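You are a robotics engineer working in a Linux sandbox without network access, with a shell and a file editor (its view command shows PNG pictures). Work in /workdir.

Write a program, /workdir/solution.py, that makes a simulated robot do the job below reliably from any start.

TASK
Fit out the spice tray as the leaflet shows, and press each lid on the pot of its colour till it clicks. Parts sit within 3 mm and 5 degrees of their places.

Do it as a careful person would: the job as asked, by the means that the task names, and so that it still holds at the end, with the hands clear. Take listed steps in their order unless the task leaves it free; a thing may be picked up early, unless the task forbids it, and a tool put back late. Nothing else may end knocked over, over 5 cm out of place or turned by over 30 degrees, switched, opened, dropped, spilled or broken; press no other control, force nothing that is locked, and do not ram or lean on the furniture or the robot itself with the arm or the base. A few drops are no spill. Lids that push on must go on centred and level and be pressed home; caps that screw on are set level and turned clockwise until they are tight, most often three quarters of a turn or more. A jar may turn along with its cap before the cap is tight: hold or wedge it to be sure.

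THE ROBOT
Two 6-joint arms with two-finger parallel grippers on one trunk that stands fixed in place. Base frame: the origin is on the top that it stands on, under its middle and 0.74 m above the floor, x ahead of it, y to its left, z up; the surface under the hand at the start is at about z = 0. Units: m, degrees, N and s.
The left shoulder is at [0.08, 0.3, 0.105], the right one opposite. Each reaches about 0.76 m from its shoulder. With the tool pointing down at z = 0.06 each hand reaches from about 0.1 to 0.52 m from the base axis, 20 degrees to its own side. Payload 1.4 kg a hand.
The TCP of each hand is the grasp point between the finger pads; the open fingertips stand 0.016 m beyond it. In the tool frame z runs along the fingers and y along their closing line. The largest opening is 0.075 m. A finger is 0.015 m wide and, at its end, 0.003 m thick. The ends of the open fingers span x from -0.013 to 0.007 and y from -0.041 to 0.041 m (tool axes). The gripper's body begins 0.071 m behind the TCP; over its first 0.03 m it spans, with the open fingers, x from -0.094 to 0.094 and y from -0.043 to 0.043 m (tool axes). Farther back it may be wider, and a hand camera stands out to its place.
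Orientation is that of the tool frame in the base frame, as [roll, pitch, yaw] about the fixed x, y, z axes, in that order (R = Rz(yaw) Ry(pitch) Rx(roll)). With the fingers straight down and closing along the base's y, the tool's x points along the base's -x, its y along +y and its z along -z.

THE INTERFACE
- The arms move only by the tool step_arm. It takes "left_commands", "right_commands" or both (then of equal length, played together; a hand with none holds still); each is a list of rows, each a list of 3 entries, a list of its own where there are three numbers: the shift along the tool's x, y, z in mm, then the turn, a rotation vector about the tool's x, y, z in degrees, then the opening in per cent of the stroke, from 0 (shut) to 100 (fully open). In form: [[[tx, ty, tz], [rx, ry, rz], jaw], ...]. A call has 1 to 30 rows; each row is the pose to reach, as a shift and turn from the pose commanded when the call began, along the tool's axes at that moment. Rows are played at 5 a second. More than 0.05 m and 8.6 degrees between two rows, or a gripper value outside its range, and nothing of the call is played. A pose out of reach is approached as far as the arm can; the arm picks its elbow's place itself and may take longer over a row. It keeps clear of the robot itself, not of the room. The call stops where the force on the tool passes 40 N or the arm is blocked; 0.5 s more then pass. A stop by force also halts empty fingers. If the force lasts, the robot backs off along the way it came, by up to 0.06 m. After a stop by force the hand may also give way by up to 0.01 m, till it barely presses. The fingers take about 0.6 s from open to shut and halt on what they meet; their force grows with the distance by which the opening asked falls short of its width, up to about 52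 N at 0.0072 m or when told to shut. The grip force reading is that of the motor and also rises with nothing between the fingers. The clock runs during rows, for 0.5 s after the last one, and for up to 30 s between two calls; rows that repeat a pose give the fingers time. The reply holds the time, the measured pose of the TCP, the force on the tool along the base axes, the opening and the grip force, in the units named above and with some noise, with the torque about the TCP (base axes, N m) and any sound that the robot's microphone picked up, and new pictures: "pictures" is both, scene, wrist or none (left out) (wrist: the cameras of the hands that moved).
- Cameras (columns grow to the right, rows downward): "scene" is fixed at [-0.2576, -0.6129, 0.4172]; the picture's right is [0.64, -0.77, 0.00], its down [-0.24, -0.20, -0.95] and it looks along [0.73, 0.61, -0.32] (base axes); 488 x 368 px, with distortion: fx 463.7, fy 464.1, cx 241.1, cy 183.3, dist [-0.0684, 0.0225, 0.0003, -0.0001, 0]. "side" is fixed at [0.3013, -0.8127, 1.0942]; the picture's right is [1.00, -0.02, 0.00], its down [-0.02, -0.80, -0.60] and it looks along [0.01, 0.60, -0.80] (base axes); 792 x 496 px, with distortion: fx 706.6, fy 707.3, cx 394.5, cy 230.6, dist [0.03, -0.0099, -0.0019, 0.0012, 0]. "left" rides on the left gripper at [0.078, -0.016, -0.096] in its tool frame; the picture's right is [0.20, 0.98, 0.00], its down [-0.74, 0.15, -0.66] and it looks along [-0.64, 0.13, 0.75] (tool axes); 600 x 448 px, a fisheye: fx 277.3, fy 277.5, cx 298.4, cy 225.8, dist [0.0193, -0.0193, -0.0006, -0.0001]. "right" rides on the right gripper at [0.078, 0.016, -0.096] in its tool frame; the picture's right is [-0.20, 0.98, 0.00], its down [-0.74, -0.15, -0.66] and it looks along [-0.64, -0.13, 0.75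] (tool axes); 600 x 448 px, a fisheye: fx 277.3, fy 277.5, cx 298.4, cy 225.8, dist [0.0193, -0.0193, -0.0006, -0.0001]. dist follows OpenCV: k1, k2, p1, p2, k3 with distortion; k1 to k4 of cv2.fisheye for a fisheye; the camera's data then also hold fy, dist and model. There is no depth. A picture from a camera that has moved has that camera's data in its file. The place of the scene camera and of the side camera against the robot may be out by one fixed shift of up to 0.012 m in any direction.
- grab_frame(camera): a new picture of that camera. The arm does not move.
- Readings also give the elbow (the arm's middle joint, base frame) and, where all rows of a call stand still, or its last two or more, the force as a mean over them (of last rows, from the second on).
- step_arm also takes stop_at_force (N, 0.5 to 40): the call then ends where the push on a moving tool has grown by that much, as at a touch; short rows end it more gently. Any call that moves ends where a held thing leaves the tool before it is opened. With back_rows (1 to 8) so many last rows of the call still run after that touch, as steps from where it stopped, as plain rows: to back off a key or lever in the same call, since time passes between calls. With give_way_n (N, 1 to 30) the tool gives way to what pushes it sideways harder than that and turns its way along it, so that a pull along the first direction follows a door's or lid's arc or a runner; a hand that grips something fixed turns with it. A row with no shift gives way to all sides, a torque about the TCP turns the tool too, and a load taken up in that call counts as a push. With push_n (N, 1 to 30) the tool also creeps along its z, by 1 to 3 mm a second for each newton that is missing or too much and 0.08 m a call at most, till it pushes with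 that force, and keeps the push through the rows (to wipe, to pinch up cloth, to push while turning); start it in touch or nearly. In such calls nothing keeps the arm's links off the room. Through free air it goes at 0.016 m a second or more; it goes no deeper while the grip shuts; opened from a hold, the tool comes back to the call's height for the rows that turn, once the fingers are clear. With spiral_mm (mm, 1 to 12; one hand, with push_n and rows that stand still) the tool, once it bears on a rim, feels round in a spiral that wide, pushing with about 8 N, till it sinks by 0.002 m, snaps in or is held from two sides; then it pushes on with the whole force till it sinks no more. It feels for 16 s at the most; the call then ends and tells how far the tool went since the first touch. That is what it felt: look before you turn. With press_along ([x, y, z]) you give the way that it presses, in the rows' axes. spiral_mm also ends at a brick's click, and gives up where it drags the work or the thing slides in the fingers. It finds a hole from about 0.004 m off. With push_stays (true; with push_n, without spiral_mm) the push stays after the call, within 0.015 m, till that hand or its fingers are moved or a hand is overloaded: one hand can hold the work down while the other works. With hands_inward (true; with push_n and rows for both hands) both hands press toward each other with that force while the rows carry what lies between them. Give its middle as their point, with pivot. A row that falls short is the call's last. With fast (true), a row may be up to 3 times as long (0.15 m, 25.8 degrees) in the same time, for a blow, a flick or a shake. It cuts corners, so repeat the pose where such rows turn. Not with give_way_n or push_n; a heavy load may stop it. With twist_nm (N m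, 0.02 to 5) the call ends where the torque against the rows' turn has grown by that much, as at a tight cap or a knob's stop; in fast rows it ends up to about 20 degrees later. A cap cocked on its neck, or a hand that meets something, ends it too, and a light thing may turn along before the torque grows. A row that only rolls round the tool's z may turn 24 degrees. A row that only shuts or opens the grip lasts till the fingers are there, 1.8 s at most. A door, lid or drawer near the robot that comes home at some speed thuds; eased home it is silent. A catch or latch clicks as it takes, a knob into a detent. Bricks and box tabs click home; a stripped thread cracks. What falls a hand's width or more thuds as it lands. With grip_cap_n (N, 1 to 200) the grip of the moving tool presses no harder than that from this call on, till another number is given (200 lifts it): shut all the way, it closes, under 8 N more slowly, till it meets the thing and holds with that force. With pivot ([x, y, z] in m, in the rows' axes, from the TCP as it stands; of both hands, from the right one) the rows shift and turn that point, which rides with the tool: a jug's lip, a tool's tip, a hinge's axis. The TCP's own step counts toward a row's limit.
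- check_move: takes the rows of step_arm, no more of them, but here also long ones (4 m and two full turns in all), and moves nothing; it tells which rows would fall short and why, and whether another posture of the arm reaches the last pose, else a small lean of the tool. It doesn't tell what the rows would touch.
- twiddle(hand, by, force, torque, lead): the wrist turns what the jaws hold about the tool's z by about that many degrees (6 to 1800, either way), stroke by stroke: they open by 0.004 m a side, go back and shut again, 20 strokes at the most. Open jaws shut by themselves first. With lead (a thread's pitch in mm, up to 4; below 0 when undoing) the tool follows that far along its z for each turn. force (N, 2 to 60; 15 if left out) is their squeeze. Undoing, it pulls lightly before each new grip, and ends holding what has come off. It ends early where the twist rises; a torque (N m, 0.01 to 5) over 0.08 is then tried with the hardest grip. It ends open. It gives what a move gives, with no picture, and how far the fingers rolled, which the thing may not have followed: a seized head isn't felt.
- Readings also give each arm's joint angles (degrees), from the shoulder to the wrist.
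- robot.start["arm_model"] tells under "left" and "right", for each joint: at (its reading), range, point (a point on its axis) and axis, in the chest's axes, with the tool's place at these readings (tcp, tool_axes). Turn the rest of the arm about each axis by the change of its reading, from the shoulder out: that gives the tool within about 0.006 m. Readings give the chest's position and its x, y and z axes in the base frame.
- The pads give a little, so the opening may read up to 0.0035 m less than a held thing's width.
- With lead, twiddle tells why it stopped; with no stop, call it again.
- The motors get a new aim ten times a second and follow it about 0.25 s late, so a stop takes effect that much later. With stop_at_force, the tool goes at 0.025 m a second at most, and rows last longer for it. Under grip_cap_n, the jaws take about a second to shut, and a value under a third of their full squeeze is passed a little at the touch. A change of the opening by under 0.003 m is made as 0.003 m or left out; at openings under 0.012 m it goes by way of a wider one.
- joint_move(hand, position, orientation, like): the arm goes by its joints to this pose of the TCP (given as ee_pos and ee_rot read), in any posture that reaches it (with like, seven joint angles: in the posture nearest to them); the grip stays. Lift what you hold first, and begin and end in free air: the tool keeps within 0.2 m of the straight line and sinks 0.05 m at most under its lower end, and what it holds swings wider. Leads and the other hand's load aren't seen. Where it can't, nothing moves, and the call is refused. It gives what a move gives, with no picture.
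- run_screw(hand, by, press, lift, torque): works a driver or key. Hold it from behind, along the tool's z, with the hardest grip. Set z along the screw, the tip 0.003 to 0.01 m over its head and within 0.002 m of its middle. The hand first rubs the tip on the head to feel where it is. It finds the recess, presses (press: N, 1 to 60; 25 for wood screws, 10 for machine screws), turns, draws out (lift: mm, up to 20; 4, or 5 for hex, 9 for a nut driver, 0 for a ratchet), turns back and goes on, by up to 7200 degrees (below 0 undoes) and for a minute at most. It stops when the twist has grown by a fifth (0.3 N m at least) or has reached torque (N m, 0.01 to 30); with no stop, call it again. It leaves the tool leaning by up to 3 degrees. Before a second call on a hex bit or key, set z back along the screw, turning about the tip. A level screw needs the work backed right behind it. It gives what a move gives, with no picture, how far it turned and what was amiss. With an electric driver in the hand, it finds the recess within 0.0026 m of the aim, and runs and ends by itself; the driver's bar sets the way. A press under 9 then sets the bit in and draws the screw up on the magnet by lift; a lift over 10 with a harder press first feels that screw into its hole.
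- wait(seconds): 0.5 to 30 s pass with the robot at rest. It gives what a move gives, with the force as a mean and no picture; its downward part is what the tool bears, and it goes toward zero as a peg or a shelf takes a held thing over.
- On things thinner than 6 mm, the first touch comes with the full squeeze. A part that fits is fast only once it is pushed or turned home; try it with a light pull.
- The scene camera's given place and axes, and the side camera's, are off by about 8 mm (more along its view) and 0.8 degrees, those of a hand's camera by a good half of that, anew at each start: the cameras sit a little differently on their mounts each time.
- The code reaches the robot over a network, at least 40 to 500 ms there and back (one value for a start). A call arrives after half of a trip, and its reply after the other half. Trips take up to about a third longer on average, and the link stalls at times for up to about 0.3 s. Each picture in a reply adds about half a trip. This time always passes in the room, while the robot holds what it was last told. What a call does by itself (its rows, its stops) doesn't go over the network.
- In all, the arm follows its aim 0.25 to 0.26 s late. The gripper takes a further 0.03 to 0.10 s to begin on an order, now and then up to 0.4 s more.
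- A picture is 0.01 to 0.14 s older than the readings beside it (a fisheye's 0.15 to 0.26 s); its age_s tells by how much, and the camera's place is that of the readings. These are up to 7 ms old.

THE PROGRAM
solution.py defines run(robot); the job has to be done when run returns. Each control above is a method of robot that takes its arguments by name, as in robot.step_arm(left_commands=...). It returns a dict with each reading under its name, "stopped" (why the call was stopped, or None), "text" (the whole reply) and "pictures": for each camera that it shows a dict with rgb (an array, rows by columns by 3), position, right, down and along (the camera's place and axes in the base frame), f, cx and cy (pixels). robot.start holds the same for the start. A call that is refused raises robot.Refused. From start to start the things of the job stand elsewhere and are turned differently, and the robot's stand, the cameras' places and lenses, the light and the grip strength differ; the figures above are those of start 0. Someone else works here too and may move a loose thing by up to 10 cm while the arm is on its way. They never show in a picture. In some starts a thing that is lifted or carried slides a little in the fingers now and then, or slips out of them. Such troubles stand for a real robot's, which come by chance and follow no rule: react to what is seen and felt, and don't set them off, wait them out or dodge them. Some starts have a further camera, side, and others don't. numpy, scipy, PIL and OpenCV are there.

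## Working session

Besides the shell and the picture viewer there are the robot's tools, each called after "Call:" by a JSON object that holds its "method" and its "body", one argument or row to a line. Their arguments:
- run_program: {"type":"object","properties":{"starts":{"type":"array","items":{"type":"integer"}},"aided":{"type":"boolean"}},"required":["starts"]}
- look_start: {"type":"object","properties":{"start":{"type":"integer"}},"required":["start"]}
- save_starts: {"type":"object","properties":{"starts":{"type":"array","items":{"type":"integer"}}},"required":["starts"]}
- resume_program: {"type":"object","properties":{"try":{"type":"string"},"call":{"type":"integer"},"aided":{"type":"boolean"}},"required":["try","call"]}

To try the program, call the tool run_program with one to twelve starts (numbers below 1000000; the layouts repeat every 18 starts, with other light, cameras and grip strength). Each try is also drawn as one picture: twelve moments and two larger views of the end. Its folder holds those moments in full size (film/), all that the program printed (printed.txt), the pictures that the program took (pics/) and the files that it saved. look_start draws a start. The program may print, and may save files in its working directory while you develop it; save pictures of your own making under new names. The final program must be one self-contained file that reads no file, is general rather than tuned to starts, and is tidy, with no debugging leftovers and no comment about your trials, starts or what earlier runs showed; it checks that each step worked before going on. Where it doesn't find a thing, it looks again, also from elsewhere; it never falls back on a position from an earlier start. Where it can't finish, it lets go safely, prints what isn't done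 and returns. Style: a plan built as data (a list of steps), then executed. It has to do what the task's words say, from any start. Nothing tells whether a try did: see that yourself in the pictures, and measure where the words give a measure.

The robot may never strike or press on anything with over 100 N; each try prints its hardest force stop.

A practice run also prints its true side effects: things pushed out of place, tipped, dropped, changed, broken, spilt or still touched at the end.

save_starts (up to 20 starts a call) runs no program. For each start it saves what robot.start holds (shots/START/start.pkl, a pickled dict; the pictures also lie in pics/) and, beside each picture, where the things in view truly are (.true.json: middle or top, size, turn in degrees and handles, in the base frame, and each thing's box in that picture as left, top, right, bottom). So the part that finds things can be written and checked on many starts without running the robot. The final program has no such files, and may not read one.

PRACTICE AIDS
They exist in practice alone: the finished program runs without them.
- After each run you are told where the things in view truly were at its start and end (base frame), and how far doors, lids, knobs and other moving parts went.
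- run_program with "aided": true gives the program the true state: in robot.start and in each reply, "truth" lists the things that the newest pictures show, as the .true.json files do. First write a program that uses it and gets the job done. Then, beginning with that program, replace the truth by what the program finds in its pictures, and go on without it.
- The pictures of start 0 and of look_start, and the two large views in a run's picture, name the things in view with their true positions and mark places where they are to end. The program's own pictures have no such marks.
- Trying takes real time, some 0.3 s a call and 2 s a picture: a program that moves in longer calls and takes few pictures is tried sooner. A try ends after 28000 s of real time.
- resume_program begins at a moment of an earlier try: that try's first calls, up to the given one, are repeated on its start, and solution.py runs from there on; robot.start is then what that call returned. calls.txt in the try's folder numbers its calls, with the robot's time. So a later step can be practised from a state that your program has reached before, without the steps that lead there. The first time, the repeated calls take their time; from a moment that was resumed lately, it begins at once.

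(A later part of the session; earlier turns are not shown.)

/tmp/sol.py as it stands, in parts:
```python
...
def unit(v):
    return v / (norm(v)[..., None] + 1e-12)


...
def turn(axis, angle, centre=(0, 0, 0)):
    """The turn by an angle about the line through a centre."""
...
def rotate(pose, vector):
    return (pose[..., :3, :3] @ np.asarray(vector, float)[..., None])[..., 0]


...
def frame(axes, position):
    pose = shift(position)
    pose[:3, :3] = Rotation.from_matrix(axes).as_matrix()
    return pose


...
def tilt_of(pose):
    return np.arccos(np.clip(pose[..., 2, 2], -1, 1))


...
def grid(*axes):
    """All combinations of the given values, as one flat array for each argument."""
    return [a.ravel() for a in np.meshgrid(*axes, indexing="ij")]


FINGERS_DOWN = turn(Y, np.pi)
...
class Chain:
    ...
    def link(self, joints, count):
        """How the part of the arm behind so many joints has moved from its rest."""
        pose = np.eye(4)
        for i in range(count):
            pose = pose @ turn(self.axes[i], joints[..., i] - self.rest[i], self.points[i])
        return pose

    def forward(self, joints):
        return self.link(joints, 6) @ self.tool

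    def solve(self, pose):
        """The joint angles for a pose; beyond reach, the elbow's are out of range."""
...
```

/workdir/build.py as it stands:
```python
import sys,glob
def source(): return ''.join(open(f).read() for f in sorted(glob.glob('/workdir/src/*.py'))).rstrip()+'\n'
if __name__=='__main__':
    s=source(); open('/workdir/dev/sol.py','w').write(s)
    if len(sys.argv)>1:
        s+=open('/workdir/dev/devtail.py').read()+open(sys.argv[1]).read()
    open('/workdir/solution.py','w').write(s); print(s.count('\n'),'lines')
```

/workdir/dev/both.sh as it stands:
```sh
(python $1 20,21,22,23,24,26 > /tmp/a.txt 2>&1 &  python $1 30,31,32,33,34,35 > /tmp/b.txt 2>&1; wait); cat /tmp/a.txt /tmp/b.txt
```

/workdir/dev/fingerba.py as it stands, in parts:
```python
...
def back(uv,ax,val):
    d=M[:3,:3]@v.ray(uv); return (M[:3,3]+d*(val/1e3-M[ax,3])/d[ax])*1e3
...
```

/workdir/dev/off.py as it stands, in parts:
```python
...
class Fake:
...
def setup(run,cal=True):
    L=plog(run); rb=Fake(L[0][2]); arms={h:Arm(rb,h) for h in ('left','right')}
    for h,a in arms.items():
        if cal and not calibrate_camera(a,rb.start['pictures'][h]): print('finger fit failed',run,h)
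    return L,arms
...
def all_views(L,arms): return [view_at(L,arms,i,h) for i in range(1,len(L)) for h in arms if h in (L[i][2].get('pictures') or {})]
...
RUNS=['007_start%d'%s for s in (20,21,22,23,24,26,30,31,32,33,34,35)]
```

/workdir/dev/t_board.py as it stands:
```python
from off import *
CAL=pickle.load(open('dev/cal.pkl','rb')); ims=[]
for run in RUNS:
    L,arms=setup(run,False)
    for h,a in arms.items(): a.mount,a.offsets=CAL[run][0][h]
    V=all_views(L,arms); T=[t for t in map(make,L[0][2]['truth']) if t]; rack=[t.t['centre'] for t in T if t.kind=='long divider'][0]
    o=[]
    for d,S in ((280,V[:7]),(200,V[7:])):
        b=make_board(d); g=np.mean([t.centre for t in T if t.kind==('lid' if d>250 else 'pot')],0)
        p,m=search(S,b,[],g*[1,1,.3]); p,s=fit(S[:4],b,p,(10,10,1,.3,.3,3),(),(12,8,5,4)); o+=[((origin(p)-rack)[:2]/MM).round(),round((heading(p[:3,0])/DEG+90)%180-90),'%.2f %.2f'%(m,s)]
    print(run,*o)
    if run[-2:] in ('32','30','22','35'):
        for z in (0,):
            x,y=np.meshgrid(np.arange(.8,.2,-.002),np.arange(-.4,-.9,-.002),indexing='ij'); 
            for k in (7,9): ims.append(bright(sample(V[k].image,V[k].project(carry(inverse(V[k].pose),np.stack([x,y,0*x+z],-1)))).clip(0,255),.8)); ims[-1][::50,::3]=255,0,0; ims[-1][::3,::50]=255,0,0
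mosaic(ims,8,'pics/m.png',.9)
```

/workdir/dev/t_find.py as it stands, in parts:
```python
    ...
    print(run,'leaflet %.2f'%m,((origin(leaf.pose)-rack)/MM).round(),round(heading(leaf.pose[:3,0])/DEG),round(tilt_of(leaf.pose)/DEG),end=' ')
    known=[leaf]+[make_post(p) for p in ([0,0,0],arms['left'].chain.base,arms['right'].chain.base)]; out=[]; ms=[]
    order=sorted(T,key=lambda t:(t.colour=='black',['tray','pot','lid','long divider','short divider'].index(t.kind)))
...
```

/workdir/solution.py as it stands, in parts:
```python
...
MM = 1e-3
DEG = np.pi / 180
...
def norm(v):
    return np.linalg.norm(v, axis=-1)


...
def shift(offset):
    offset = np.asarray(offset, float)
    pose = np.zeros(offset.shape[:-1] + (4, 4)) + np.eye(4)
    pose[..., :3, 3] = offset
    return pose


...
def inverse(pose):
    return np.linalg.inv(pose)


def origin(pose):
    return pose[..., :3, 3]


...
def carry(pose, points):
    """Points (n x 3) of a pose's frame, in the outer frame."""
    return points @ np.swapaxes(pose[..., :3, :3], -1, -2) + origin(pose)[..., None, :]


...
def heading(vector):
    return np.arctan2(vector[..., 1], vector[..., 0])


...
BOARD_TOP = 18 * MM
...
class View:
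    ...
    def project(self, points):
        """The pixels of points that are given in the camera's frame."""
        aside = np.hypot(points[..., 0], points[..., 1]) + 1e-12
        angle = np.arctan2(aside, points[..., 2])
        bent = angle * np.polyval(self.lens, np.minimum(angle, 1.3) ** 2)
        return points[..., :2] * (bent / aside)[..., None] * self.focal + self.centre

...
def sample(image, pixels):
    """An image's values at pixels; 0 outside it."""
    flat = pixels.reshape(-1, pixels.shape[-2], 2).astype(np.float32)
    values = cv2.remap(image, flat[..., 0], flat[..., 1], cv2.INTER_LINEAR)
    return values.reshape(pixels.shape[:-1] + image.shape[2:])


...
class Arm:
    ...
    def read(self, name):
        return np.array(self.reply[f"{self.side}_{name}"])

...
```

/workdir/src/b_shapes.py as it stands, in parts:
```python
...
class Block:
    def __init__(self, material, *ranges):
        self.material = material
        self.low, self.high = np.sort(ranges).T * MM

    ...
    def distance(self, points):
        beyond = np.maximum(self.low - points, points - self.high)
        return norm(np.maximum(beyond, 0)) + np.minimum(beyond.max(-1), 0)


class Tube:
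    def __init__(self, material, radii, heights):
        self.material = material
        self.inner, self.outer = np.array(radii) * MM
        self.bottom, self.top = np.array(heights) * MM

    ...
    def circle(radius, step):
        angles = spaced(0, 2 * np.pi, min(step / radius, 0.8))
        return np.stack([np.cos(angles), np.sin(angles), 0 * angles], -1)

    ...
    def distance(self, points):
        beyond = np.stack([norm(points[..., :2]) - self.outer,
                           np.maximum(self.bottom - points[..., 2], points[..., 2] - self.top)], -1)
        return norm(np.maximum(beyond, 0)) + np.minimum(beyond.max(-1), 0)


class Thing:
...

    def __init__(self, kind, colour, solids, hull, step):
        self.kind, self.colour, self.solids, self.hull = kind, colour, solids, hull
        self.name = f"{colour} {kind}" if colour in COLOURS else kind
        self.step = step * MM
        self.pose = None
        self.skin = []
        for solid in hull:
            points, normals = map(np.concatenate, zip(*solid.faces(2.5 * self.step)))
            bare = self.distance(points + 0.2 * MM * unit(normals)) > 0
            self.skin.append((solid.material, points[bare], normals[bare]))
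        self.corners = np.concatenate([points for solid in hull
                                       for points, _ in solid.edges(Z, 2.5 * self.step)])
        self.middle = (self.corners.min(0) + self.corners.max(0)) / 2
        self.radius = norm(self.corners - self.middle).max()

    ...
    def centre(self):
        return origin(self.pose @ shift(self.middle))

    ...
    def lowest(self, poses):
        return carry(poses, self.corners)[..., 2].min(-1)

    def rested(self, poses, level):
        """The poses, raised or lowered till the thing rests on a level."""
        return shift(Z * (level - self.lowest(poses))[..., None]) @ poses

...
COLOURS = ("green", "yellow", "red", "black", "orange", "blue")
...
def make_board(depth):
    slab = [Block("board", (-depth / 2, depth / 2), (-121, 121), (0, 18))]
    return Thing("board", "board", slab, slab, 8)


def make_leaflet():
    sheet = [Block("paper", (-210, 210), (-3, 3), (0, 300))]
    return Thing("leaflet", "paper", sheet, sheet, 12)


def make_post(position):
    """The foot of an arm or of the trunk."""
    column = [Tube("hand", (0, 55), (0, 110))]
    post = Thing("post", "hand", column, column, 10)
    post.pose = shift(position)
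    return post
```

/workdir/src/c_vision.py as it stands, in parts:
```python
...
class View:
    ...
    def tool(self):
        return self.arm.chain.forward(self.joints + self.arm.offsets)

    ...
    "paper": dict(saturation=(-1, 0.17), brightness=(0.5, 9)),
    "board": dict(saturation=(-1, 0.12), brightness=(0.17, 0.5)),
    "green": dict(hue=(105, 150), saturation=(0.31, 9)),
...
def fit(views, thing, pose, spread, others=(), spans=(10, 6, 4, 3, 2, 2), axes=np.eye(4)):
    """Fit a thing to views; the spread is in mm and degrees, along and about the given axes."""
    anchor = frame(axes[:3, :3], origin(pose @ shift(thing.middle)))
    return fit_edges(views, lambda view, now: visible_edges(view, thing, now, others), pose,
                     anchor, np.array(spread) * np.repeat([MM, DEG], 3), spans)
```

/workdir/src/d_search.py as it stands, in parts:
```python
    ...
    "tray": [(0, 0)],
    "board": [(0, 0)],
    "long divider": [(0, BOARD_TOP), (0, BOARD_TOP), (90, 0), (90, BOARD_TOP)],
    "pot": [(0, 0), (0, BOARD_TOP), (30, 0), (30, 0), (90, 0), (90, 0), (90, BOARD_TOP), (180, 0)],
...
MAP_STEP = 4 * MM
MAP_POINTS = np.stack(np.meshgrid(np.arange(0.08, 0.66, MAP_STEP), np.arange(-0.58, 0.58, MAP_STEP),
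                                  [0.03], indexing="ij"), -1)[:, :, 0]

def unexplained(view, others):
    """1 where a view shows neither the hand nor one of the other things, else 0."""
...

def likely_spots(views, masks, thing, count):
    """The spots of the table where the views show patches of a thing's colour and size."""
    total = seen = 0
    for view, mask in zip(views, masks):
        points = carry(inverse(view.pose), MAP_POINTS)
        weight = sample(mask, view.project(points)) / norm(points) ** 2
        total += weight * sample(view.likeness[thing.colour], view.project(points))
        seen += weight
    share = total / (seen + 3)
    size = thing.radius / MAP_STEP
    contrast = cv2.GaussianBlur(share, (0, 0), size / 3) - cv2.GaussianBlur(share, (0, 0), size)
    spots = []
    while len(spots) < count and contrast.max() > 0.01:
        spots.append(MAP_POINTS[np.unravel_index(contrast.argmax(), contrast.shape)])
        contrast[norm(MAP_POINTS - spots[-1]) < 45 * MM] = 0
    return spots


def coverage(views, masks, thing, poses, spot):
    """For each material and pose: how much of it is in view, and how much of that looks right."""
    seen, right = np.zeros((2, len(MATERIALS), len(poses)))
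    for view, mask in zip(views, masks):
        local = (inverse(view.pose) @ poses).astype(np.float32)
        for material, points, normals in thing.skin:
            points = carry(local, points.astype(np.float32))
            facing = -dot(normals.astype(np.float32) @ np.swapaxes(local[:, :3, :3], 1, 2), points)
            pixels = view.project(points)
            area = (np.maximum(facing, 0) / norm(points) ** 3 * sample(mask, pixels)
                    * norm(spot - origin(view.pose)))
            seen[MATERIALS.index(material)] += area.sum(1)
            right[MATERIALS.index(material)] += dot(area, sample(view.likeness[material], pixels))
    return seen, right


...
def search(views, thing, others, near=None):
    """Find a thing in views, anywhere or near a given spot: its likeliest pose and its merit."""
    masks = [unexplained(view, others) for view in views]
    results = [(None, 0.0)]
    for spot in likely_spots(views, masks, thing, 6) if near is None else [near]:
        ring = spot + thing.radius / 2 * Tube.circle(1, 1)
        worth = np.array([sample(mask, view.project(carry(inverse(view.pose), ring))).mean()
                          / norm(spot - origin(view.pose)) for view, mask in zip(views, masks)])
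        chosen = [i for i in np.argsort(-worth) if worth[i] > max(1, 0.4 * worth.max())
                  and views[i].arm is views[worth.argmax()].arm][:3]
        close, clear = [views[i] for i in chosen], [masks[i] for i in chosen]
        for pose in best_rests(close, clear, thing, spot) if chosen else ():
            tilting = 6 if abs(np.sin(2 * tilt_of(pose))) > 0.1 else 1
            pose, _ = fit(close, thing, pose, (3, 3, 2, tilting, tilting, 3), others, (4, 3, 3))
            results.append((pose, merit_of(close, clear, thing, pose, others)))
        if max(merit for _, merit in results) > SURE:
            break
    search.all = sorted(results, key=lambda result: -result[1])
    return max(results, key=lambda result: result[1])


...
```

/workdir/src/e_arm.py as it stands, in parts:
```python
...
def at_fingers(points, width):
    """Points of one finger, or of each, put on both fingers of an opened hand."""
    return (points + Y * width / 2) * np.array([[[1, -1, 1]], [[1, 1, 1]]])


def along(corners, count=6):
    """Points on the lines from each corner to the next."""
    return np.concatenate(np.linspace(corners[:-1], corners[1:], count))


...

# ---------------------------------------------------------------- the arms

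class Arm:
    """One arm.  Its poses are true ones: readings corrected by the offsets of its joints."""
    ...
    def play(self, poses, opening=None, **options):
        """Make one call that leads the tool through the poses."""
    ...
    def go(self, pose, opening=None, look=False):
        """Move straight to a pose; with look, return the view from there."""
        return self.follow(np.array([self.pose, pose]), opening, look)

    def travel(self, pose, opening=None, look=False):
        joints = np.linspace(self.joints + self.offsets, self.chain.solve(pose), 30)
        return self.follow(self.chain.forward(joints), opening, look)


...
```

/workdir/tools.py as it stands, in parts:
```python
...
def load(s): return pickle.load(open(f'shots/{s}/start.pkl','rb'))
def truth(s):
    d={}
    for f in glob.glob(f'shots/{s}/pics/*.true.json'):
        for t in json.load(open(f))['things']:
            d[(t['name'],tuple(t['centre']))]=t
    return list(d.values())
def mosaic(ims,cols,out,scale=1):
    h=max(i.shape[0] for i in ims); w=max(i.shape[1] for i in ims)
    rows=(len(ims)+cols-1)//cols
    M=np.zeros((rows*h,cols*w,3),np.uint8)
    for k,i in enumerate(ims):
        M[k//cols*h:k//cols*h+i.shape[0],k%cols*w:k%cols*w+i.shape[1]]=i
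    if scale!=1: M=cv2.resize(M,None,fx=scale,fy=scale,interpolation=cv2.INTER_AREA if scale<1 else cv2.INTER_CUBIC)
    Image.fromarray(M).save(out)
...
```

View /workdir/pics/m.png

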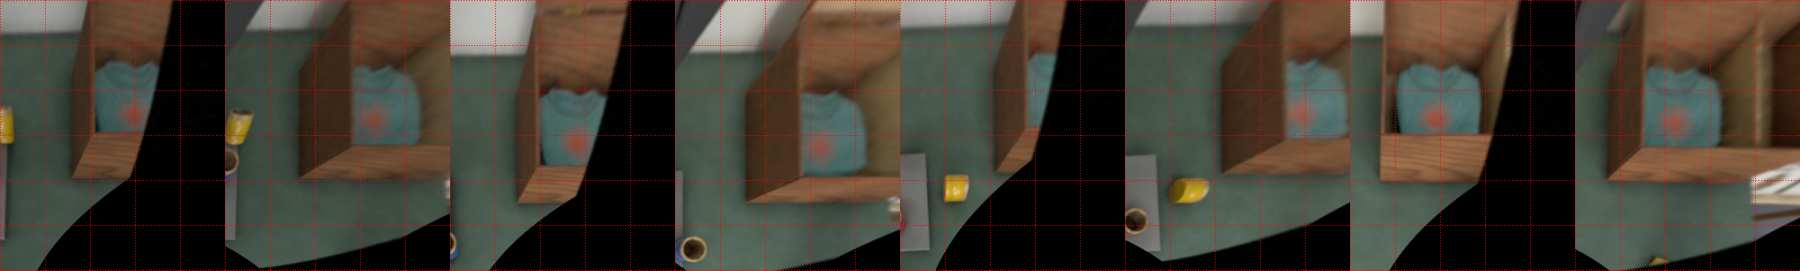

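```bash
cd /workdir; python - <<'EOF'
s=open('src/d_search.py').read()
s=s.replace('''    "board": [(0, 0)],
''','')
i=s.index('def likely_spots'); j=s.index('def coverage')
s=s[:i]+'''def chart(views, masks, material, height):
    """A map of the table: how far the views show a material at a height over each spot."""
    total = seen = 0
    for view, mask in zip(views, masks):
        points = carry(inverse(view.pose), MAP_POINTS + height * Z)
        weight = sample(mask, view.project(points)) / norm(points) ** 2
        total += weight * sample(view.likeness[material], view.project(points))
        seen += weight
    return total / (seen + 3)


def likely_spots(views, masks, thing):
    """The spots of the table where the views show patches of a thing's colours and size."""
    spots, size, height = [], thing.radius / MAP_STEP, 30 * MM
    for material, count in [(thing.colour, 5)] + [("wood", 3)] * (thing.kind == "pot"):
        share = chart(views, masks, material, height)
        contrast = cv2.GaussianBlur(share, (0, 0), size / 3) - cv2.GaussianBlur(share, (0, 0), size)
        for _ in range(count):
            for spot in spots + [view.arm.chain.base + 40 * MM * X for view in views]:
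                contrast[norm((MAP_POINTS - spot)[..., :2]) < (45 if spot[2] else 55) * MM] = 0
            if contrast.max() > 0.01:
                spots.append(MAP_POINTS[np.unravel_index(contrast.argmax(), share.shape)] + height * Z)
    return spots


'''+s[j:]
s=s.replace("likely_spots(views, masks, thing, 6)","likely_spots(views, masks, thing)").replace('[0.03], indexing','[0.0], indexing')
s+='''def find_board(views, depth, others):
    """A board of the given depth in mm; the boards lie about square to the robot."""
    board = make_board(depth)
    share = chart(views, [unexplained(view, others) for view in views], "board", BOARD_TOP)
    size = (np.ptp(board.corners, axis=0)[1::-1] / MAP_STEP).round().astype(int)
    inner, outer = (cv2.boxFilter(share, -1, tuple(size + rim), normalize=False,
                                  borderType=cv2.BORDER_CONSTANT) for rim in (0, 8))
    score = (2 * inner - outer) * (MAP_POINTS[..., 1] * views[0].arm.outward > 0)
    board.pose = shift(MAP_POINTS[np.unravel_index(score.argmax(), score.shape)])
    board.pose, _ = fit(views, board, board.pose, (6, 6, 1, 0.3, 0.3, 3), others, (12, 8, 5, 4))
    return board


'''
open('src/d_search.py','w').write(s)
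s=open('dev/t_board.py').read()
i=s.index("        b=make_board"); j=s.index("    print(run")
s=s[:i]+"        p=find_board(S,d,[]).pose; o+=[((origin(p)-rack)[:2]/MM).round(),round(heading(p[:3,0])/DEG)]\n    print(run,*o)\n"
open('dev/t_board.py','w').write(s)
EOF
python dev/t_board.py
```

```text
007_start20 [-91.   5.] 1 [ -83. -487.] 1
007_start21 [-71.   5.] 1 [ -70. -491.] 0
007_start22 [-72.  -5.] 2 [ -72. -505.] -2
007_start23 [-160.   -8.] 0 [-114. -461.] 0
007_start24 [-72.  -6.] -2 [ -84. -501.] -2
007_start26 [-87.  -1.] -1 [-112. -463.] -3
007_start30 [-83.   2.] 0 [ -86. -487.] -1
007_start31 [-84.  -1.] -2 [ -84. -501.] 2
007_start32 [-69.  -0.] 0 [-107. -495.] 3
007_start33 [-79.   0.] -1 [-125. -478.] 0
007_start34 [-75.  -4.] -1 [-109. -497.] -1
007_start35 [-66.  -8.] -1 [ -49. -503.] 2
```

```bash
cd /workdir; cat > dev/t_board2.py <<'EOF'
from off import *
CAL=pickle.load(open('dev/cal.pkl','rb')); ims=[]
for run in [r for r in RUNS if r[-2:] in ('23','26','33','34')]:
    L,arms=setup(run,False)
    for h,a in arms.items(): a.mount,a.offsets=CAL[run][0][h]
    V=all_views(L,arms)
    for d,S in ((280,V[:7]),(200,V[7:])):
        b=find_board(S,d,[]); c=chart(S,[v.masks[False] for v in S],'board',BOARD_TOP); im=np.repeat((c*255).astype(np.uint8)[...,None],3,2)
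        for p in carry(b.pose,b.corners):
            i,j=int((p[0]-.08)/.004),int((p[1]+.58)/.004)
            if 0<=i<im.shape[0]: im[i,j]=255,0,0
        ims.append(im[::-1,::-1])
mosaic(ims,4,'pics/m.png',1.4)
EOF
python dev/t_board2.py
```

```text
(no output)
```

View /workdir/pics/m.png

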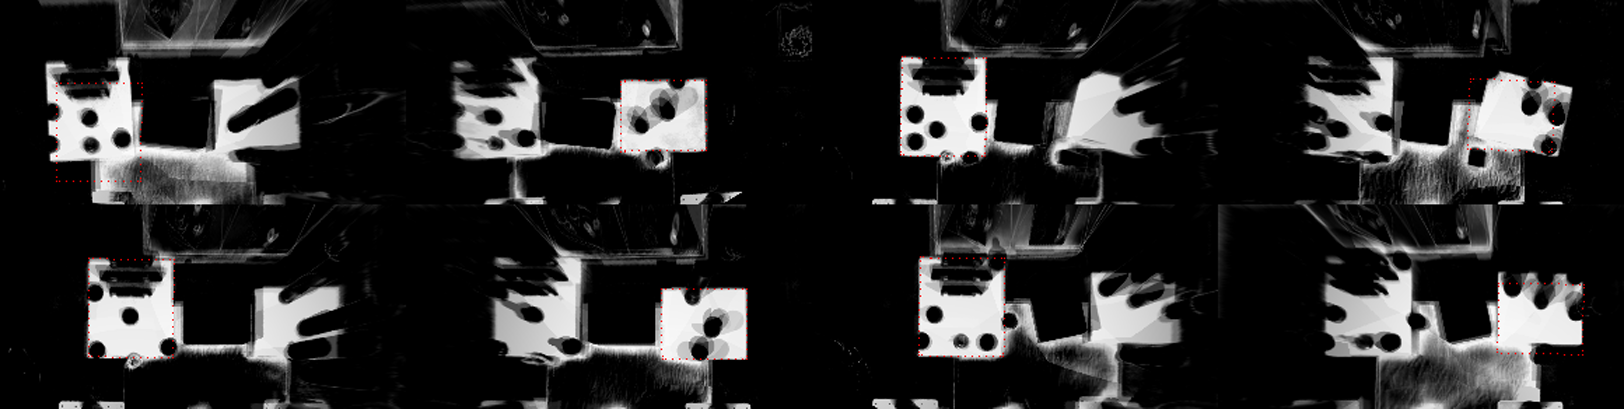

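```bash
cd /workdir; python - <<'EOF'
s=open('src/d_search.py').read()
s=s.replace('''def chart(views, masks, material, height):
    """A map of the table: how far the views show a material at a height over each spot."""
''','''def chart(views, masks, material, height, unseen=0.0):
    """A map of the table: how far the views show a material at a height over each spot."""
''').replace("return total / (seen + 3)","return (total + 3 * unseen) / (seen + 3)")
i=s.index('def find_board')
s=s[:i]+'''def find_board(views, depth, others):
    """The board of the given depth (mm) on the side of the arm that took the views."""
    board = make_board(depth)
    masks = [unexplained(view, others) for view in views]
    evidence = chart(views, masks, "board", BOARD_TOP, 0.6) - 0.6
    span = np.arange(-50, 51) * MAP_STEP
    patch = np.stack(grid(span, span, [BOARD_TOP / 2]), -1)
    options = []
    for yaw in np.arange(-21, 22, 3) * DEG:
        gaps = board.distance(carry(turn(Z, -yaw), patch)).reshape(len(span), -1)
        score = cv2.filter2D(evidence, -1, 2.0 * (gaps < 0) - (gaps < 16 * MM), borderType=cv2.BORDER_REPLICATE)
        score[MAP_POINTS[..., 1] * views[0].arm.outward < 0] = -np.inf
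        spot = MAP_POINTS[np.unravel_index(score.argmax(), score.shape)]
        options.append((score.max(), shift(spot) @ turn(Z, yaw)))
    pose = max(options, key=lambda option: option[0])[1]
    board.pose, _ = fit(views, board, pose, (4, 4, 1, 0.3, 0.3, 2), others, (8, 5, 4))
    return board


'''
open('src/d_search.py','w').write(s)
s=open('src/c_vision.py').read()
s=s.replace('brightness=(0.17, 0.5)','brightness=(0.17, 0.47)')
open('src/c_vision.py','w').write(s)
s=open('dev/t_board.py').read()
s=s.replace("p=find_board(S,d,[]).pose","p=find_board(S,d,T).pose").replace("    o=[]\n","    o=[]; D=origin(CAL[run][1])-origin([t for t in T if t.kind=='tray'][0].pose)\n    for t in T: t.pose=shift(D)@t.pose\n").replace("origin(p)-rack","origin(p)-rack-D")
open('dev/t_board.py','w').write(s)
EOF
python dev/t_board.py
```

```text
007_start20 [-84.   2.] 1 [ -77. -490.] 1
007_start21 [-82.   1.] 1 [ -82. -495.] 0
007_start22 [-79.  -2.] 2 [ -79. -502.] -2
007_start23 [-95.   3.] 3 [-111. -474.] 0
007_start24 [-75.   1.] -2 [ -86. -494.] -2
007_start26 [-77.   2.] -1 [ -94. -496.] -13
007_start30 [-80.   1.] 0 [ -83. -488.] -1
007_start31 [-77.   2.] -1 [ -77. -498.] 2
007_start32 [-81.   2.] 0 [-119. -492.] 3
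007_start33 [-79.   3.] -1 [-124. -475.] 0
007_start34 [-77.   3.] -1 [ -82. -491.] -1
007_start35 [-78.  -1.] -1 [ -63. -496.] 3
```

```bash
cd /workdir; python - <<'EOF'
s=open('src/e_arm.py').read()
s=s.replace('''# ---------------------------------------------------------------- the arms
''','''def hand_points(side, width):
    """Points on the outside of the hand, in the tool's frame."""
    ridges = [[(5, 0, 16), (7, 0, -15), (7, 0, -58)], [(5, 3, 16), (8, 7, -15), (8, 24, -55)],
              [(5, 0, 16), (-6, 0, 16), (-20, 0, -2), (-40, 0, -21), (-90, 0, -45)],
              [(5, 3, 16), (-6, 3, 16), (-20, 8, -2), (-40, 18, -21), (-90, 40, -45)]]
    fingers = np.concatenate([along(np.array(ridge) * MM, 4) for ridge in ridges])
    body = np.stack(grid((-95, -44, 8), np.linspace(-62, 62, 5), (-60,)), -1)
    camera = np.array([(x, y + (16 if side == "right" else -16), z) for y in (-16, 0, 16)
                       for x, z in ((66, -100), (87, -88), (103, -110))])
    wrist = np.concatenate([36 * Tube.circle(1, 1) + (-44, 0, z) for z in (-120, -190)])
    return np.concatenate([*at_fingers(np.unique(fingers, axis=0), width),
                           body * MM, camera * MM, wrist * MM])


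# ---------------------------------------------------------------- the arms
''')
i=s.index('    def travel(self')
s=s[:i]+'''    def error_to(self, pose):
        """The largest distance by which points round the fingertips miss a pose."""
        points = 40 * MM * np.r_[np.eye(3), -np.eye(3)]
        return norm(carry(pose, points) - carry(self.pose, points)).max()

    def settle(self, pose, tolerance):
        """Move straight to a pose, and make up for what friction holds back."""
        self.go(pose)
        for _ in range(3):
            if norm(origin(self.pose) - origin(pose)) > tolerance:
                self.play([pose])

    def squeeze(self, opening):
        self.play([self.pose] * 2, opening)

    def outline(self, poses, width):
        """Points on the hand and on the motor of the wrist, for each pose of the tool."""
        rim = rotate(turn(self.chain.axes[4], np.arange(6) * np.pi / 3), 34 * MM * self.chain.axes[1])
        motor = self.chain.wrist + 105 * MM * self.chain.axes[4] + rim
        return np.concatenate([carry(poses, hand_points(self.side, width)),
                               carry(self.chain.link(self.chain.solve(poses), 4), motor)], -2)


ROW_SHIFT = 35 * MM
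ROW_TURN = 7.5 * DEG


'''
open('src/e_arm.py','w').write(s)
s=open('src/b_shapes.py').read()
s=s.replace('''def make_post(position):
    """The foot of an arm or of the trunk."""
    column = [Tube("hand", (0, 55), (0, 110))]
''','''def make_post(position, height):
    """The foot of an arm or of the trunk, with a column up to a height in mm."""
    column = [Tube("hand", (0, 55), (0, 100)), Tube("hand", (0, 30), (100, height))]
''').replace('''    def __init__(self, kind, colour, solids, hull, step):
        self.kind, self.colour, self.solids, self.hull = kind, colour, solids, hull
''','''    def __init__(self, kind, colour, solids, hull, step):
        self.kind, self.colour, self.solids, self.hull = kind, colour, solids, hull
        self.round = isinstance(hull[0], Tube)
''').replace('''        self.pose = None
''','''        self.pose, self.merit, self.placed = None, 0.0, False
''')
open('src/b_shapes.py','w').write(s)
s=open('dev/t_find.py').read()
s=s.replace("make_post(p) for","make_post(p,140) for")
open('dev/t_find.py','w').write(s)
EOF
cat > src/g_planning.py <<'EOF'
# ---------------------------------------------------------------- planning grasps and ways

PINCH = np.array([-1, 0, 10]) * MM      # the point between the pads that is put on a thing
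HOVER = 35 * MM

# The ways to hold each kind of thing: the width between the pads, the place along and up the
# thing (all mm), the largest tilt of the hand against it (degrees) and a cost.
HOLDS = {
    "pot": [(44, 0, 36.5, 20, 0), (44, 0, 38.5, 50, 0.5), (44, 0, 30, 180, 2)],
    "lid": [(14, 0, 17.5, 20, 0), (14, 0, 19.5, 40, 0.5), (44, 0, 7, 180, 6)],
    "long divider": [(4, -12, 20, 40, 0)],
    "short divider": [(4, -24, 21, 40, 0)]}


@dataclass
class Grasp:
    arm: Arm
    width: float            # of the thing between the pads
    hold: np.ndarray        # the tool's pose in the thing's frame
    pose: np.ndarray        # the thing's pose, turned so that the hold lies as planned
    direct: bool            # whether the thing can go straight to its place
    cost: float


def gaps_to(things, points):
    """The least distance of each set of points from the things, up to 30 mm."""
    gaps = np.full(points.shape[:-1], 30 * MM)
    for thing in things:
        near = norm(points - thing.centre) < thing.radius + 30 * MM
        if near.any():
            local = carry(inverse(thing.pose), points[near])
            if thing.kind == "tray":
                distance = np.min([solid.distance(local) for solid in thing.solids], 0)
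            else:
                distance = thing.distance(local)
            gaps[near] = np.minimum(gaps[near], distance)
    return np.minimum(gaps, points[..., 2]).min(-1)


def excess(value, limit, scale):
    return (np.maximum(value - limit, 0) / scale) ** 2


def reach_cost(arm, poses, way):
    """The cost of poses and of backing off from them by a shift; infinite out of reach."""
    margin = np.minimum(arm.margin(poses), arm.margin(shift(way) @ poses))
    cost = (excess(-margin, -12 * DEG, 6 * DEG) + (arm.chain.solve(poses)[..., 5] / 2) ** 2
            + (tilt_of(poses @ FINGERS_DOWN) / (45 * DEG)) ** 2)
    return np.where((margin > 3 * DEG) & (tilt_of(poses @ FINGERS_DOWN) < 62 * DEG), cost, np.inf)


def room_cost(arm, poses, way, width, close, others):
    """The cost of crowding other things at poses and on the way back from them.

    The hand is meant to come close to some things; it only must not touch those.
    """
    points = arm.outline(poses, width)
    points = np.concatenate([points + share * way[..., None, :] for share in (0, 0.4, 1)], -2)
    gaps = gaps_to(others, points)
    beyond = 0
    for board in (thing for thing in others if thing.kind == "board"):
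        outside = points[..., 1] * np.sign(board.centre[1]) - abs(board.centre[1]) - 0.245
        beyond += 10 * np.any((outside > 0) & (points[..., 2] < 0.1), -1)
    cost = excess(-gaps, -14 * MM, 6 * MM) + beyond
    return np.where((gaps > 2 * MM) & (gaps_to(close, points) > 1 * MM), cost, np.inf)


def best_poses(arm, poses, way, width, close, others, cost=0):
    """For each row of a table of tool poses: the cost of its best pose, and which that is."""
    way = way + 0 * origin(poses)
    cost = cost + reach_cost(arm, poses, way)
    total, rows = np.full(cost.shape, np.inf), np.arange(len(cost))[:, None]
    for batch in np.array_split(np.argsort(cost, 1), max(1, cost.shape[1] // 8), 1):
        due = np.zeros(cost.shape, bool)
        due[rows, batch] = cost[rows, batch] < total.min(1, keepdims=True)
        if due.any():
            total[due] = cost[due] + room_cost(arm, poses[due], way[due], width, close, others)
    return total.min(1), total.argmin(1)


def spins(thing, count):
    """The turns about its own axis that leave a thing as it is."""
    count = count if thing.round else 2
    return turn(Z, np.arange(count) * 2 * np.pi / count)


def nearest_spin(thing, pose, like):
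    """Of the poses that look like the given one, the one turned most like another."""
    options = pose @ spins(thing, 720)
    return options[np.argmax(options[:, :3, 0] @ like[:3, 0] + options[:, :3, 1] @ like[:3, 1])]


def open_width(width):
    """How far the fingers open to take a thing of a width, and how far to let it go."""
    return width + 16 * MM, max(width + 5 * MM, 16 * MM)


def best_puts(arm, thing, holds, width, goals, close, others):
    """For each hold: the cost of setting a thing down at the best of the goals, and that goal."""
    poses, costs = goals
    cost, choice = best_poses(arm, poses @ holds[:, None], HOVER * Z, open_width(width)[1],
                              close, others, costs)
    return cost, poses[choice]


def best_grasp(arms, thing, goals, close, others, direct):
    """The best way to take a thing so that it can be set down at one of the goals, or None."""
    options, turned = [], thing.pose @ spins(thing, 36)
    for arm in arms:
        for width, x, z, limit, cost in HOLDS[thing.kind][:2 if direct else None]:
            tilts = np.arange(-limit, limit + 1, 10 if thing.round else 5) * DEG
            holds = shift([x * MM, 0, z * MM]) @ turn(Y, tilts) @ FINGERS_DOWN @ shift(-PINCH)
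            poses = turned @ holds[:, None]
            costs, spin = best_poses(arm, poses, -HOVER * poses[..., :3, 2], open_width(width * MM)[0],
                                     [thing], close + others)
            costs += cost + direct * (tilts / (25 * DEG)) ** 2
            able = np.isfinite(costs)
            if able.any():
                costs[able] += best_puts(arm, thing, holds[able], width * MM, goals, close, others)[0]
                best = costs.argmin()
                options.append(Grasp(arm, width * MM, holds[best], turned[spin[best]], direct,
                                     costs[best]))
    return min((grasp for grasp in options if grasp.cost < np.inf), key=lambda grasp: grasp.cost,
               default=None)


def resting_goals(arms, thing, others):
    """Poses in which a thing may be set aside on a free, flat spot, and their costs.

    Spots that both arms reach well come first.  A thing that cannot be stood up in one go
    is laid down so that the next grasp can do it.
    """
    boards = [other for other in others if other.kind == "board"]
    spots = np.stack(grid(np.arange(0.16, 0.42, 0.015), np.arange(-0.42, 0.42, 0.015), [0.0]), -1)
    patches = spots[:, None] + thing.radius * 1.2 * np.r_[Tube.circle(1, 0.4), [0 * Z]]
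    on_board = np.array([gaps_to(boards, patch[:, None] + 10 * MM * Z) < 0 for patch in patches])
    levels = BOARD_TOP * on_board.all(1)
    room = gaps_to([other for other in others if other.kind != "board"],
                   patches + (levels[:, None, None] + 25 * MM) * Z)
    radii = np.array([norm(spots - arm.chain.base) for arm in arms])
    costs = (excess(radii.max(0), 0.3, 0.15) + excess(-radii.min(0), -0.25, 0.05)
             + excess(-room, -25 * MM, 10 * MM))
    costs[(on_board.any(1) != on_board.all(1)) | (room < 4 * MM)] = np.inf
    poses, prices = [], []
    for _ in range(4):
        best = costs.argmin()
        for tilt, price in RELEASES[thing.kind]:
            for sign in {1, 1 - 2 * (tilt > 0)}:
                turns = turn(Z, np.arange(18) * 20 * DEG) @ turn(Y, sign * tilt * DEG)
                options = thing.rested(shift(spots[best]) @ turns @ shift(-thing.middle), levels[best])
                homeward = unit(arms[radii[:, best].argmin()].chain.base - spots[best])
                poses.append(options)
                prices.append(costs[best] + price + (tilt >= 90) * 8 * (1 - options[:, :3, 2] @ homeward))
        costs[norm(spots - spots[best]) < 0.07] = np.inf
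    return np.concatenate(poses), np.concatenate(prices)


# The tilts (degrees) at which each kind of thing may be let go, and their costs.
RELEASES = {"pot": [(0, 0), (12, 1), (24, 4), (90, 25)],
            "lid": [(0, 0), (15, 0.7), (30, 2.5), (45, 6), (60, 12)],
            "long divider": [(0, 0)], "short divider": [(0, 0)]}
SAFE_HEIGHT = 80 * MM


def route_to(arm, pose, opening, others):
    """A way to a pose on which the shoulder lifts the hand and its load over everything."""
    joints = np.linspace(arm.joints + arm.offsets, arm.chain.solve(pose), 21)
    if norm(origin(pose) - origin(arm.pose)) < 20 * MM and np.ptp(joints, axis=0).max() < 15 * DEG:
        return np.array([arm.pose, pose])
    lifts = np.arange(0, 42, 3) * DEG
    raised = joints[:, None] - lifts[:, None] * np.eye(6)[1]
    poses = arm.chain.forward(raised)
    points = arm.outline(poses, max(opening, arm.width))
    if arm.load:
        points = np.concatenate([points, carry(poses @ arm.grip, arm.load.corners)], -2)
    slack = np.minimum(gaps_to(others, points) - 15 * MM, points[..., 2].min(-1) - SAFE_HEIGHT)
    slack[arm.chain.margin(raised - arm.offsets) < np.minimum(
        arm.chain.margin(joints - arm.offsets), 2 * DEG)[:, None] - 1e-6] = -1
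    lift = lifts[np.minimum(slack, 0).argmax(1)]
    lift = np.max(lift - 1.5 * DEG * abs(np.arange(21) - np.arange(21)[:, None]), 1)
    joints = np.r_[joints[:1], joints - lift[:, None] * np.eye(6)[1], joints[-1:]]
    return arm.chain.forward(joints)


EOF
cat > dev/t_plan.py <<'EOF'
from off import *
import time
PLACES={'green':(56,28),'yellow':(0,28),'red':(-56,28),'black':(56,-28),'orange':(0,-28),'blue':(-56,-28)}
for s in map(int,sys.argv[1].split(',')):
    st=load(s); arms=[Arm(Fake(st),h) for h in ('left','right')]; T=[t for t in map(make,truth(s)) if t]
    tray=[t for t in T if t.kind=='tray'][0]; rack=[t for t in T if t.kind=='long divider'][0].centre*[1,1,0]
    if np.cos(heading(tray.pose[:3,0])+45*DEG)<0: tray.pose=tray.pose@turn(Z,np.pi)
    B=[make_board(280),make_board(200)]; B[0].pose=shift(rack+[-.078,0,0]); B[1].pose=shift(rack+[-.083,-.492,0])
    leaf=make_leaflet(); leaf.pose=shift(rack+[.092,-.23,0])@turn(Z,90*DEG)@turn(X,30*DEG)
    for t in T:
        if t.t['tilt']>5:
            b=B[t.kind=='pot']; d=t.centre-b.centre; e=np.abs(d[:2])-b.corners.max(0)[:2]; out=np.eye(3)[e.argmax()]*np.sign(d[e.argmax()])
            if t.t['tilt']>80: out=rotate(turn(Z,(t.t['yaw']+90)*DEG),X)
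            t.pose=shift(t.centre)@turn(np.cross(Z,out),t.t['tilt']*DEG)@shift(-t.middle)
    fix=B+[leaf,make_post([0,0,0],600)]+[make_post(a.chain.base,140) for a in arms]
    order=[t for t in T if t.kind=='long divider']+[t for t in T if t.kind=='short divider']+[t for k in ('pot','lid') for c in COLOURS for t in T if t.kind==k and t.colour==c]
    o=[];t0=time.time()
    for i,t in enumerate(order):
        g=tray.pose@(shift([0,0,.008]) if i==0 else shift([.056*i-.084,0,.008])@turn(Z,np.pi/2) if i<3 else shift(np.r_[PLACES[t.colour],8+37*(t.kind=='lid')]*MM))
        for k in range(3):
            close=[tray]+[x for x in T if x.placed and 'div' in x.kind]; oth=[x for x in T if x is not t and x not in close]+fix
            G=g@spins(t,36); r=best_grasp(arms,t,(G,np.zeros(len(G))),close,oth,True)
            if r and r.cost<12: o.append('%s:%s%.0f/%.0f'%(t.name[0]+t.name.split()[1][0],r.arm.side[0],np.degrees(np.arctan2(-r.hold[0,2],-r.hold[2,2])),r.cost)); break
            R=resting_goals(arms,t,close+oth); r2=best_grasp(arms,t,R,[],close+oth,False)
            if not r2: o.append(t.name+' STUCK'+(' %.0f'%r.cost if r else '')); break
            c,p=best_puts(r2.arm,t,r2.hold[None],r2.width,R,[],close+oth); p=p[0]; tl=tilt_of(p)/DEG
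            o.append('[%s t%d%s %s w%d phi%.0f ->(%.2f,%.2f) %.0f c%.0f]'%(t.name,tilt_of(t.pose)/DEG+.5,' d%.0f'%r.cost if r else '',r2.arm.side[0],r2.width/MM,np.degrees(np.arctan2(-r2.hold[0,2],-r2.hold[2,2])),*origin(p)[:2],tl,r2.cost))
            t.pose=p if tl>80 else shift([*origin(p)[:2],round(t.lowest(p),3)])
        t.pose=g; t.placed=True
    print(s,'%.0fs'%(time.time()-t0),*o)
EOF
export OMP_NUM_THREADS=1; (python dev/t_plan.py 0,1,2,3,4,5,6,7,8 >/tmp/a.txt 2>&1 & python dev/t_plan.py 9,10,11,12,13,14,15,16,17 > /tmp/b.txt 2>&1; wait); cat /tmp/a.txt /tmp/b.txt
```

```text
0 2s ld:l-5/1 sd:l-0/1 sd:l-10/1 gp:r-0/0 yp:r-10/0 rp:r-10/0 bp:r-0/0 op:r-0/1 bp:r-0/1 gl:r-20/3 yl:r-10/2 rl:l-10/2 bl:l-20/3 ol:l-10/2 bl:l-10/2
1 2s ld:l-10/1 sd:l-5/1 sd:l10/2 gp:l-20/1 yp:r-20/1 rp:r10/1 bp:r-20/1 op:r-10/2 bp:r-10/1 gl:l-20/4 yl:l-20/3 rl:r20/4 bl:l-30/5 ol:l-20/3 bl:l-10/2
2 3s ld:l-5/1 sd:l-0/1 sd:l-10/1 gp:r-10/0 [yellow pot t90 r w44 phi-70 ->(0.16,-0.00) 12 c17] yp:r-10/0 rp:r-10/0 bp:r-10/0 op:r-0/1 bp:r-0/1 gl:l-20/3 yl:r-10/2 rl:l-10/2 bl:l10/3 [orange lid t55 d14 l w14 phi-20 ->(0.16,-0.00) 0 c12] ol:r-0/2 bl:l-0/2
3 2s ld:l-0/1 sd:l-0/1 sd:l-0/1 gp:l-20/1 yp:r-40/5 rp:l-10/1 bp:l-30/3 op:l10/1 bp:r-10/2 gl:l-10/2 yl:l-10/2 rl:l-0/1 bl:l-20/3 ol:l-10/2 bl:l-10/2
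4 2s ld:l-5/1 sd:l-0/1 sd:l-10/1 gp:r-0/0 yp:r-40/4 rp:r-10/0 bp:l40/6 op:r-10/1 bp:r-0/1 gl:l-20/3 yl:r-10/2 rl:l-10/2 bl:l10/3 [orange lid t56 d14 l w14 phi-30 ->(0.16,-0.00) 0 c12] ol:r-0/2 bl:l-0/2
5 3s ld:l-0/1 sd:l-0/1 sd:l-0/1 gp:r-10/0 yp:r-10/0 rp:r-20/1 bp:r-0/1 op:r-10/1 [blue pot t90 d22 r w44 phi-60 ->(0.16,-0.00) 12 c15] bp:l-10/1 gl:l-10/2 yl:l-0/2 rl:l-20/4 bl:l-0/2 ol:l-0/1 bl:l-0/1
6 3s ld:l-0/1 sd:l-0/1 sd:l-5/1 gp:r-10/0 yp:r-40/4 rp:r-10/0 bp:r-0/0 op:r-10/1 bp:r50/9 gl:r10/3 yl:r-10/2 rl:l-0/2 bl:l-20/3 [orange lid t61 d14 l w14 phi-30 ->(0.16,0.01) 0 c12] ol:r-0/1 bl:l-10/2
7 3s ld:l-0/1 sd:l-0/1 sd:l-0/1 gp:l-10/1 yp:r-10/0 rp:l-0/1 bp:r-10/0 op:r-10/1 bp:r-20/2 gl:l-10/2 yl:l-10/2 rl:l-20/4 bl:l-0/2 ol:l10/4 [blue lid t58 d15 l w14 phi-30 ->(0.16,-0.00) 0 c12] bl:l-0/1
8 2s ld:l-5/1 sd:l-0/1 sd:l-10/1 gp:l40/6 yp:r-10/0 rp:r-10/0 bp:r-10/0 op:r-10/1 bp:r-10/1 gl:l10/3 yl:l10/4 rl:l-0/2 bl:r10/4 ol:l-10/2 bl:l-10/2
9 2s ld:l-0/1 sd:l-0/1 sd:l-0/1 gp:l-10/0 yp:r-20/1 rp:r-10/0 bp:r-20/1 op:l-10/1 bp:r-10/1 gl:l-10/2 yl:l-20/3 rl:l-10/2 bl:l20/4 ol:l-10/2 bl:l-10/2
10 3s ld:l-0/1 sd:l-0/0 sd:l-5/1 gp:r-10/0 yp:r-10/0 rp:r-0/0 bp:r-0/0 op:r-10/1 bp:r-10/1 gl:l-10/2 yl:l-0/2 rl:l-0/2 bl:l10/3 [orange lid t54 l w44 phi50 ->(0.17,0.06) 30 c14] ol:r-0/1 bl:l-10/2
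11 3s ld:l-5/1 sd:l-5/1 sd:l-10/1 gp:r-0/0 yp:r-10/0 rp:r-10/0 bp:r-0/0 op:r-10/1 bp:r-10/1 gl:l-20/3 yl:l-20/3 rl:l-10/2 bl:l-20/3 ol:l-10/2 [blue lid t56 d14 l w14 phi-20 ->(0.16,-0.00) 0 c12] bl:l-10/2
12 3s ld:l-0/1 sd:l-0/0 sd:l-0/1 gp:r-10/0 yp:r-10/0 rp:r-0/0 bp:r-0/0 op:r-10/1 bp:r-10/1 gl:l-10/2 yl:l20/4 rl:l-0/1 bl:l-10/3 ol:l40/7 [blue lid t56 d14 l w14 phi-20 ->(0.22,0.12) 0 c13] bl:r-10/2
13 3s ld:l-0/1 sd:l-0/1 sd:l-0/1 [green pot t90 r w44 phi-80 ->(0.16,-0.01) 24 c9] gp:r-0/0 [yellow pot t90 r w44 phi-60 ->(0.16,-0.00) 12 c16] yp:l-10/0 rp:r20/3 bp:r-0/0 op:r-0/1 [blue pot t90 r w44 phi-100 ->(0.16,-0.02) 90 c27] bp:l40/8 gl:r10/4 yl:l-10/2 rl:l-0/2 bl:l-10/2 [orange lid t58 d15 l w14 phi-30 ->(0.16,-0.00) 0 c12] ol:r-0/2 bl:l-0/1
14 3s ld:l-10/1 sd:l-10/1 sd:l-20/2 gp:r-0/0 [yellow pot t90 r w44 phi-70 ->(0.16,-0.00) 12 c17] yp:r-0/0 rp:r-10/0 [black pot t90 r w44 phi-70 ->(0.16,-0.00) 12 c6] bp:r-0/0 op:r-0/1 bp:r-0/1 gl:r-20/3 yl:r-10/2 rl:r-10/2 bl:r-20/3 ol:l20/7 bl:l-10/2
15 2s ld:l-5/1 sd:l-0/1 sd:l-10/1 [green pot t90 r w44 phi100 ->(0.22,-0.04) 90 c28] gp:r40/8 yp:r-10/0 rp:r-10/0 bp:r-0/0 op:r-0/1 bp:r-10/1 gl:l-20/3 yl:l-10/3 rl:l-10/2 bl:r-0/3 ol:l-10/2 bl:l-0/2
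16 2s ld:l20/3 sd:l-15/1 sd:l-20/2 gp:r-10/0 yp:r-10/0 rp:r-0/0 bp:r-10/0 op:r-10/1 bp:r-10/1 gl:r-10/2 yl:r-10/2 rl:l-20/3 bl:r-20/3 ol:l-30/5 bl:l-30/5
17 2s ld:l-0/1 sd:l-0/1 sd:l-0/1 gp:r-10/0 yellow pot STUCK rp:r-20/1 bp:l-10/1 op:l40/10 bp:r-20/2 gl:l-10/2 yl:l10/4 rl:l-0/2 bl:l-10/2 ol:l-0/2 [blue lid t59 d15 l w14 phi-30 ->(0.16,-0.00) 0 c12] bl:l-0/1
```

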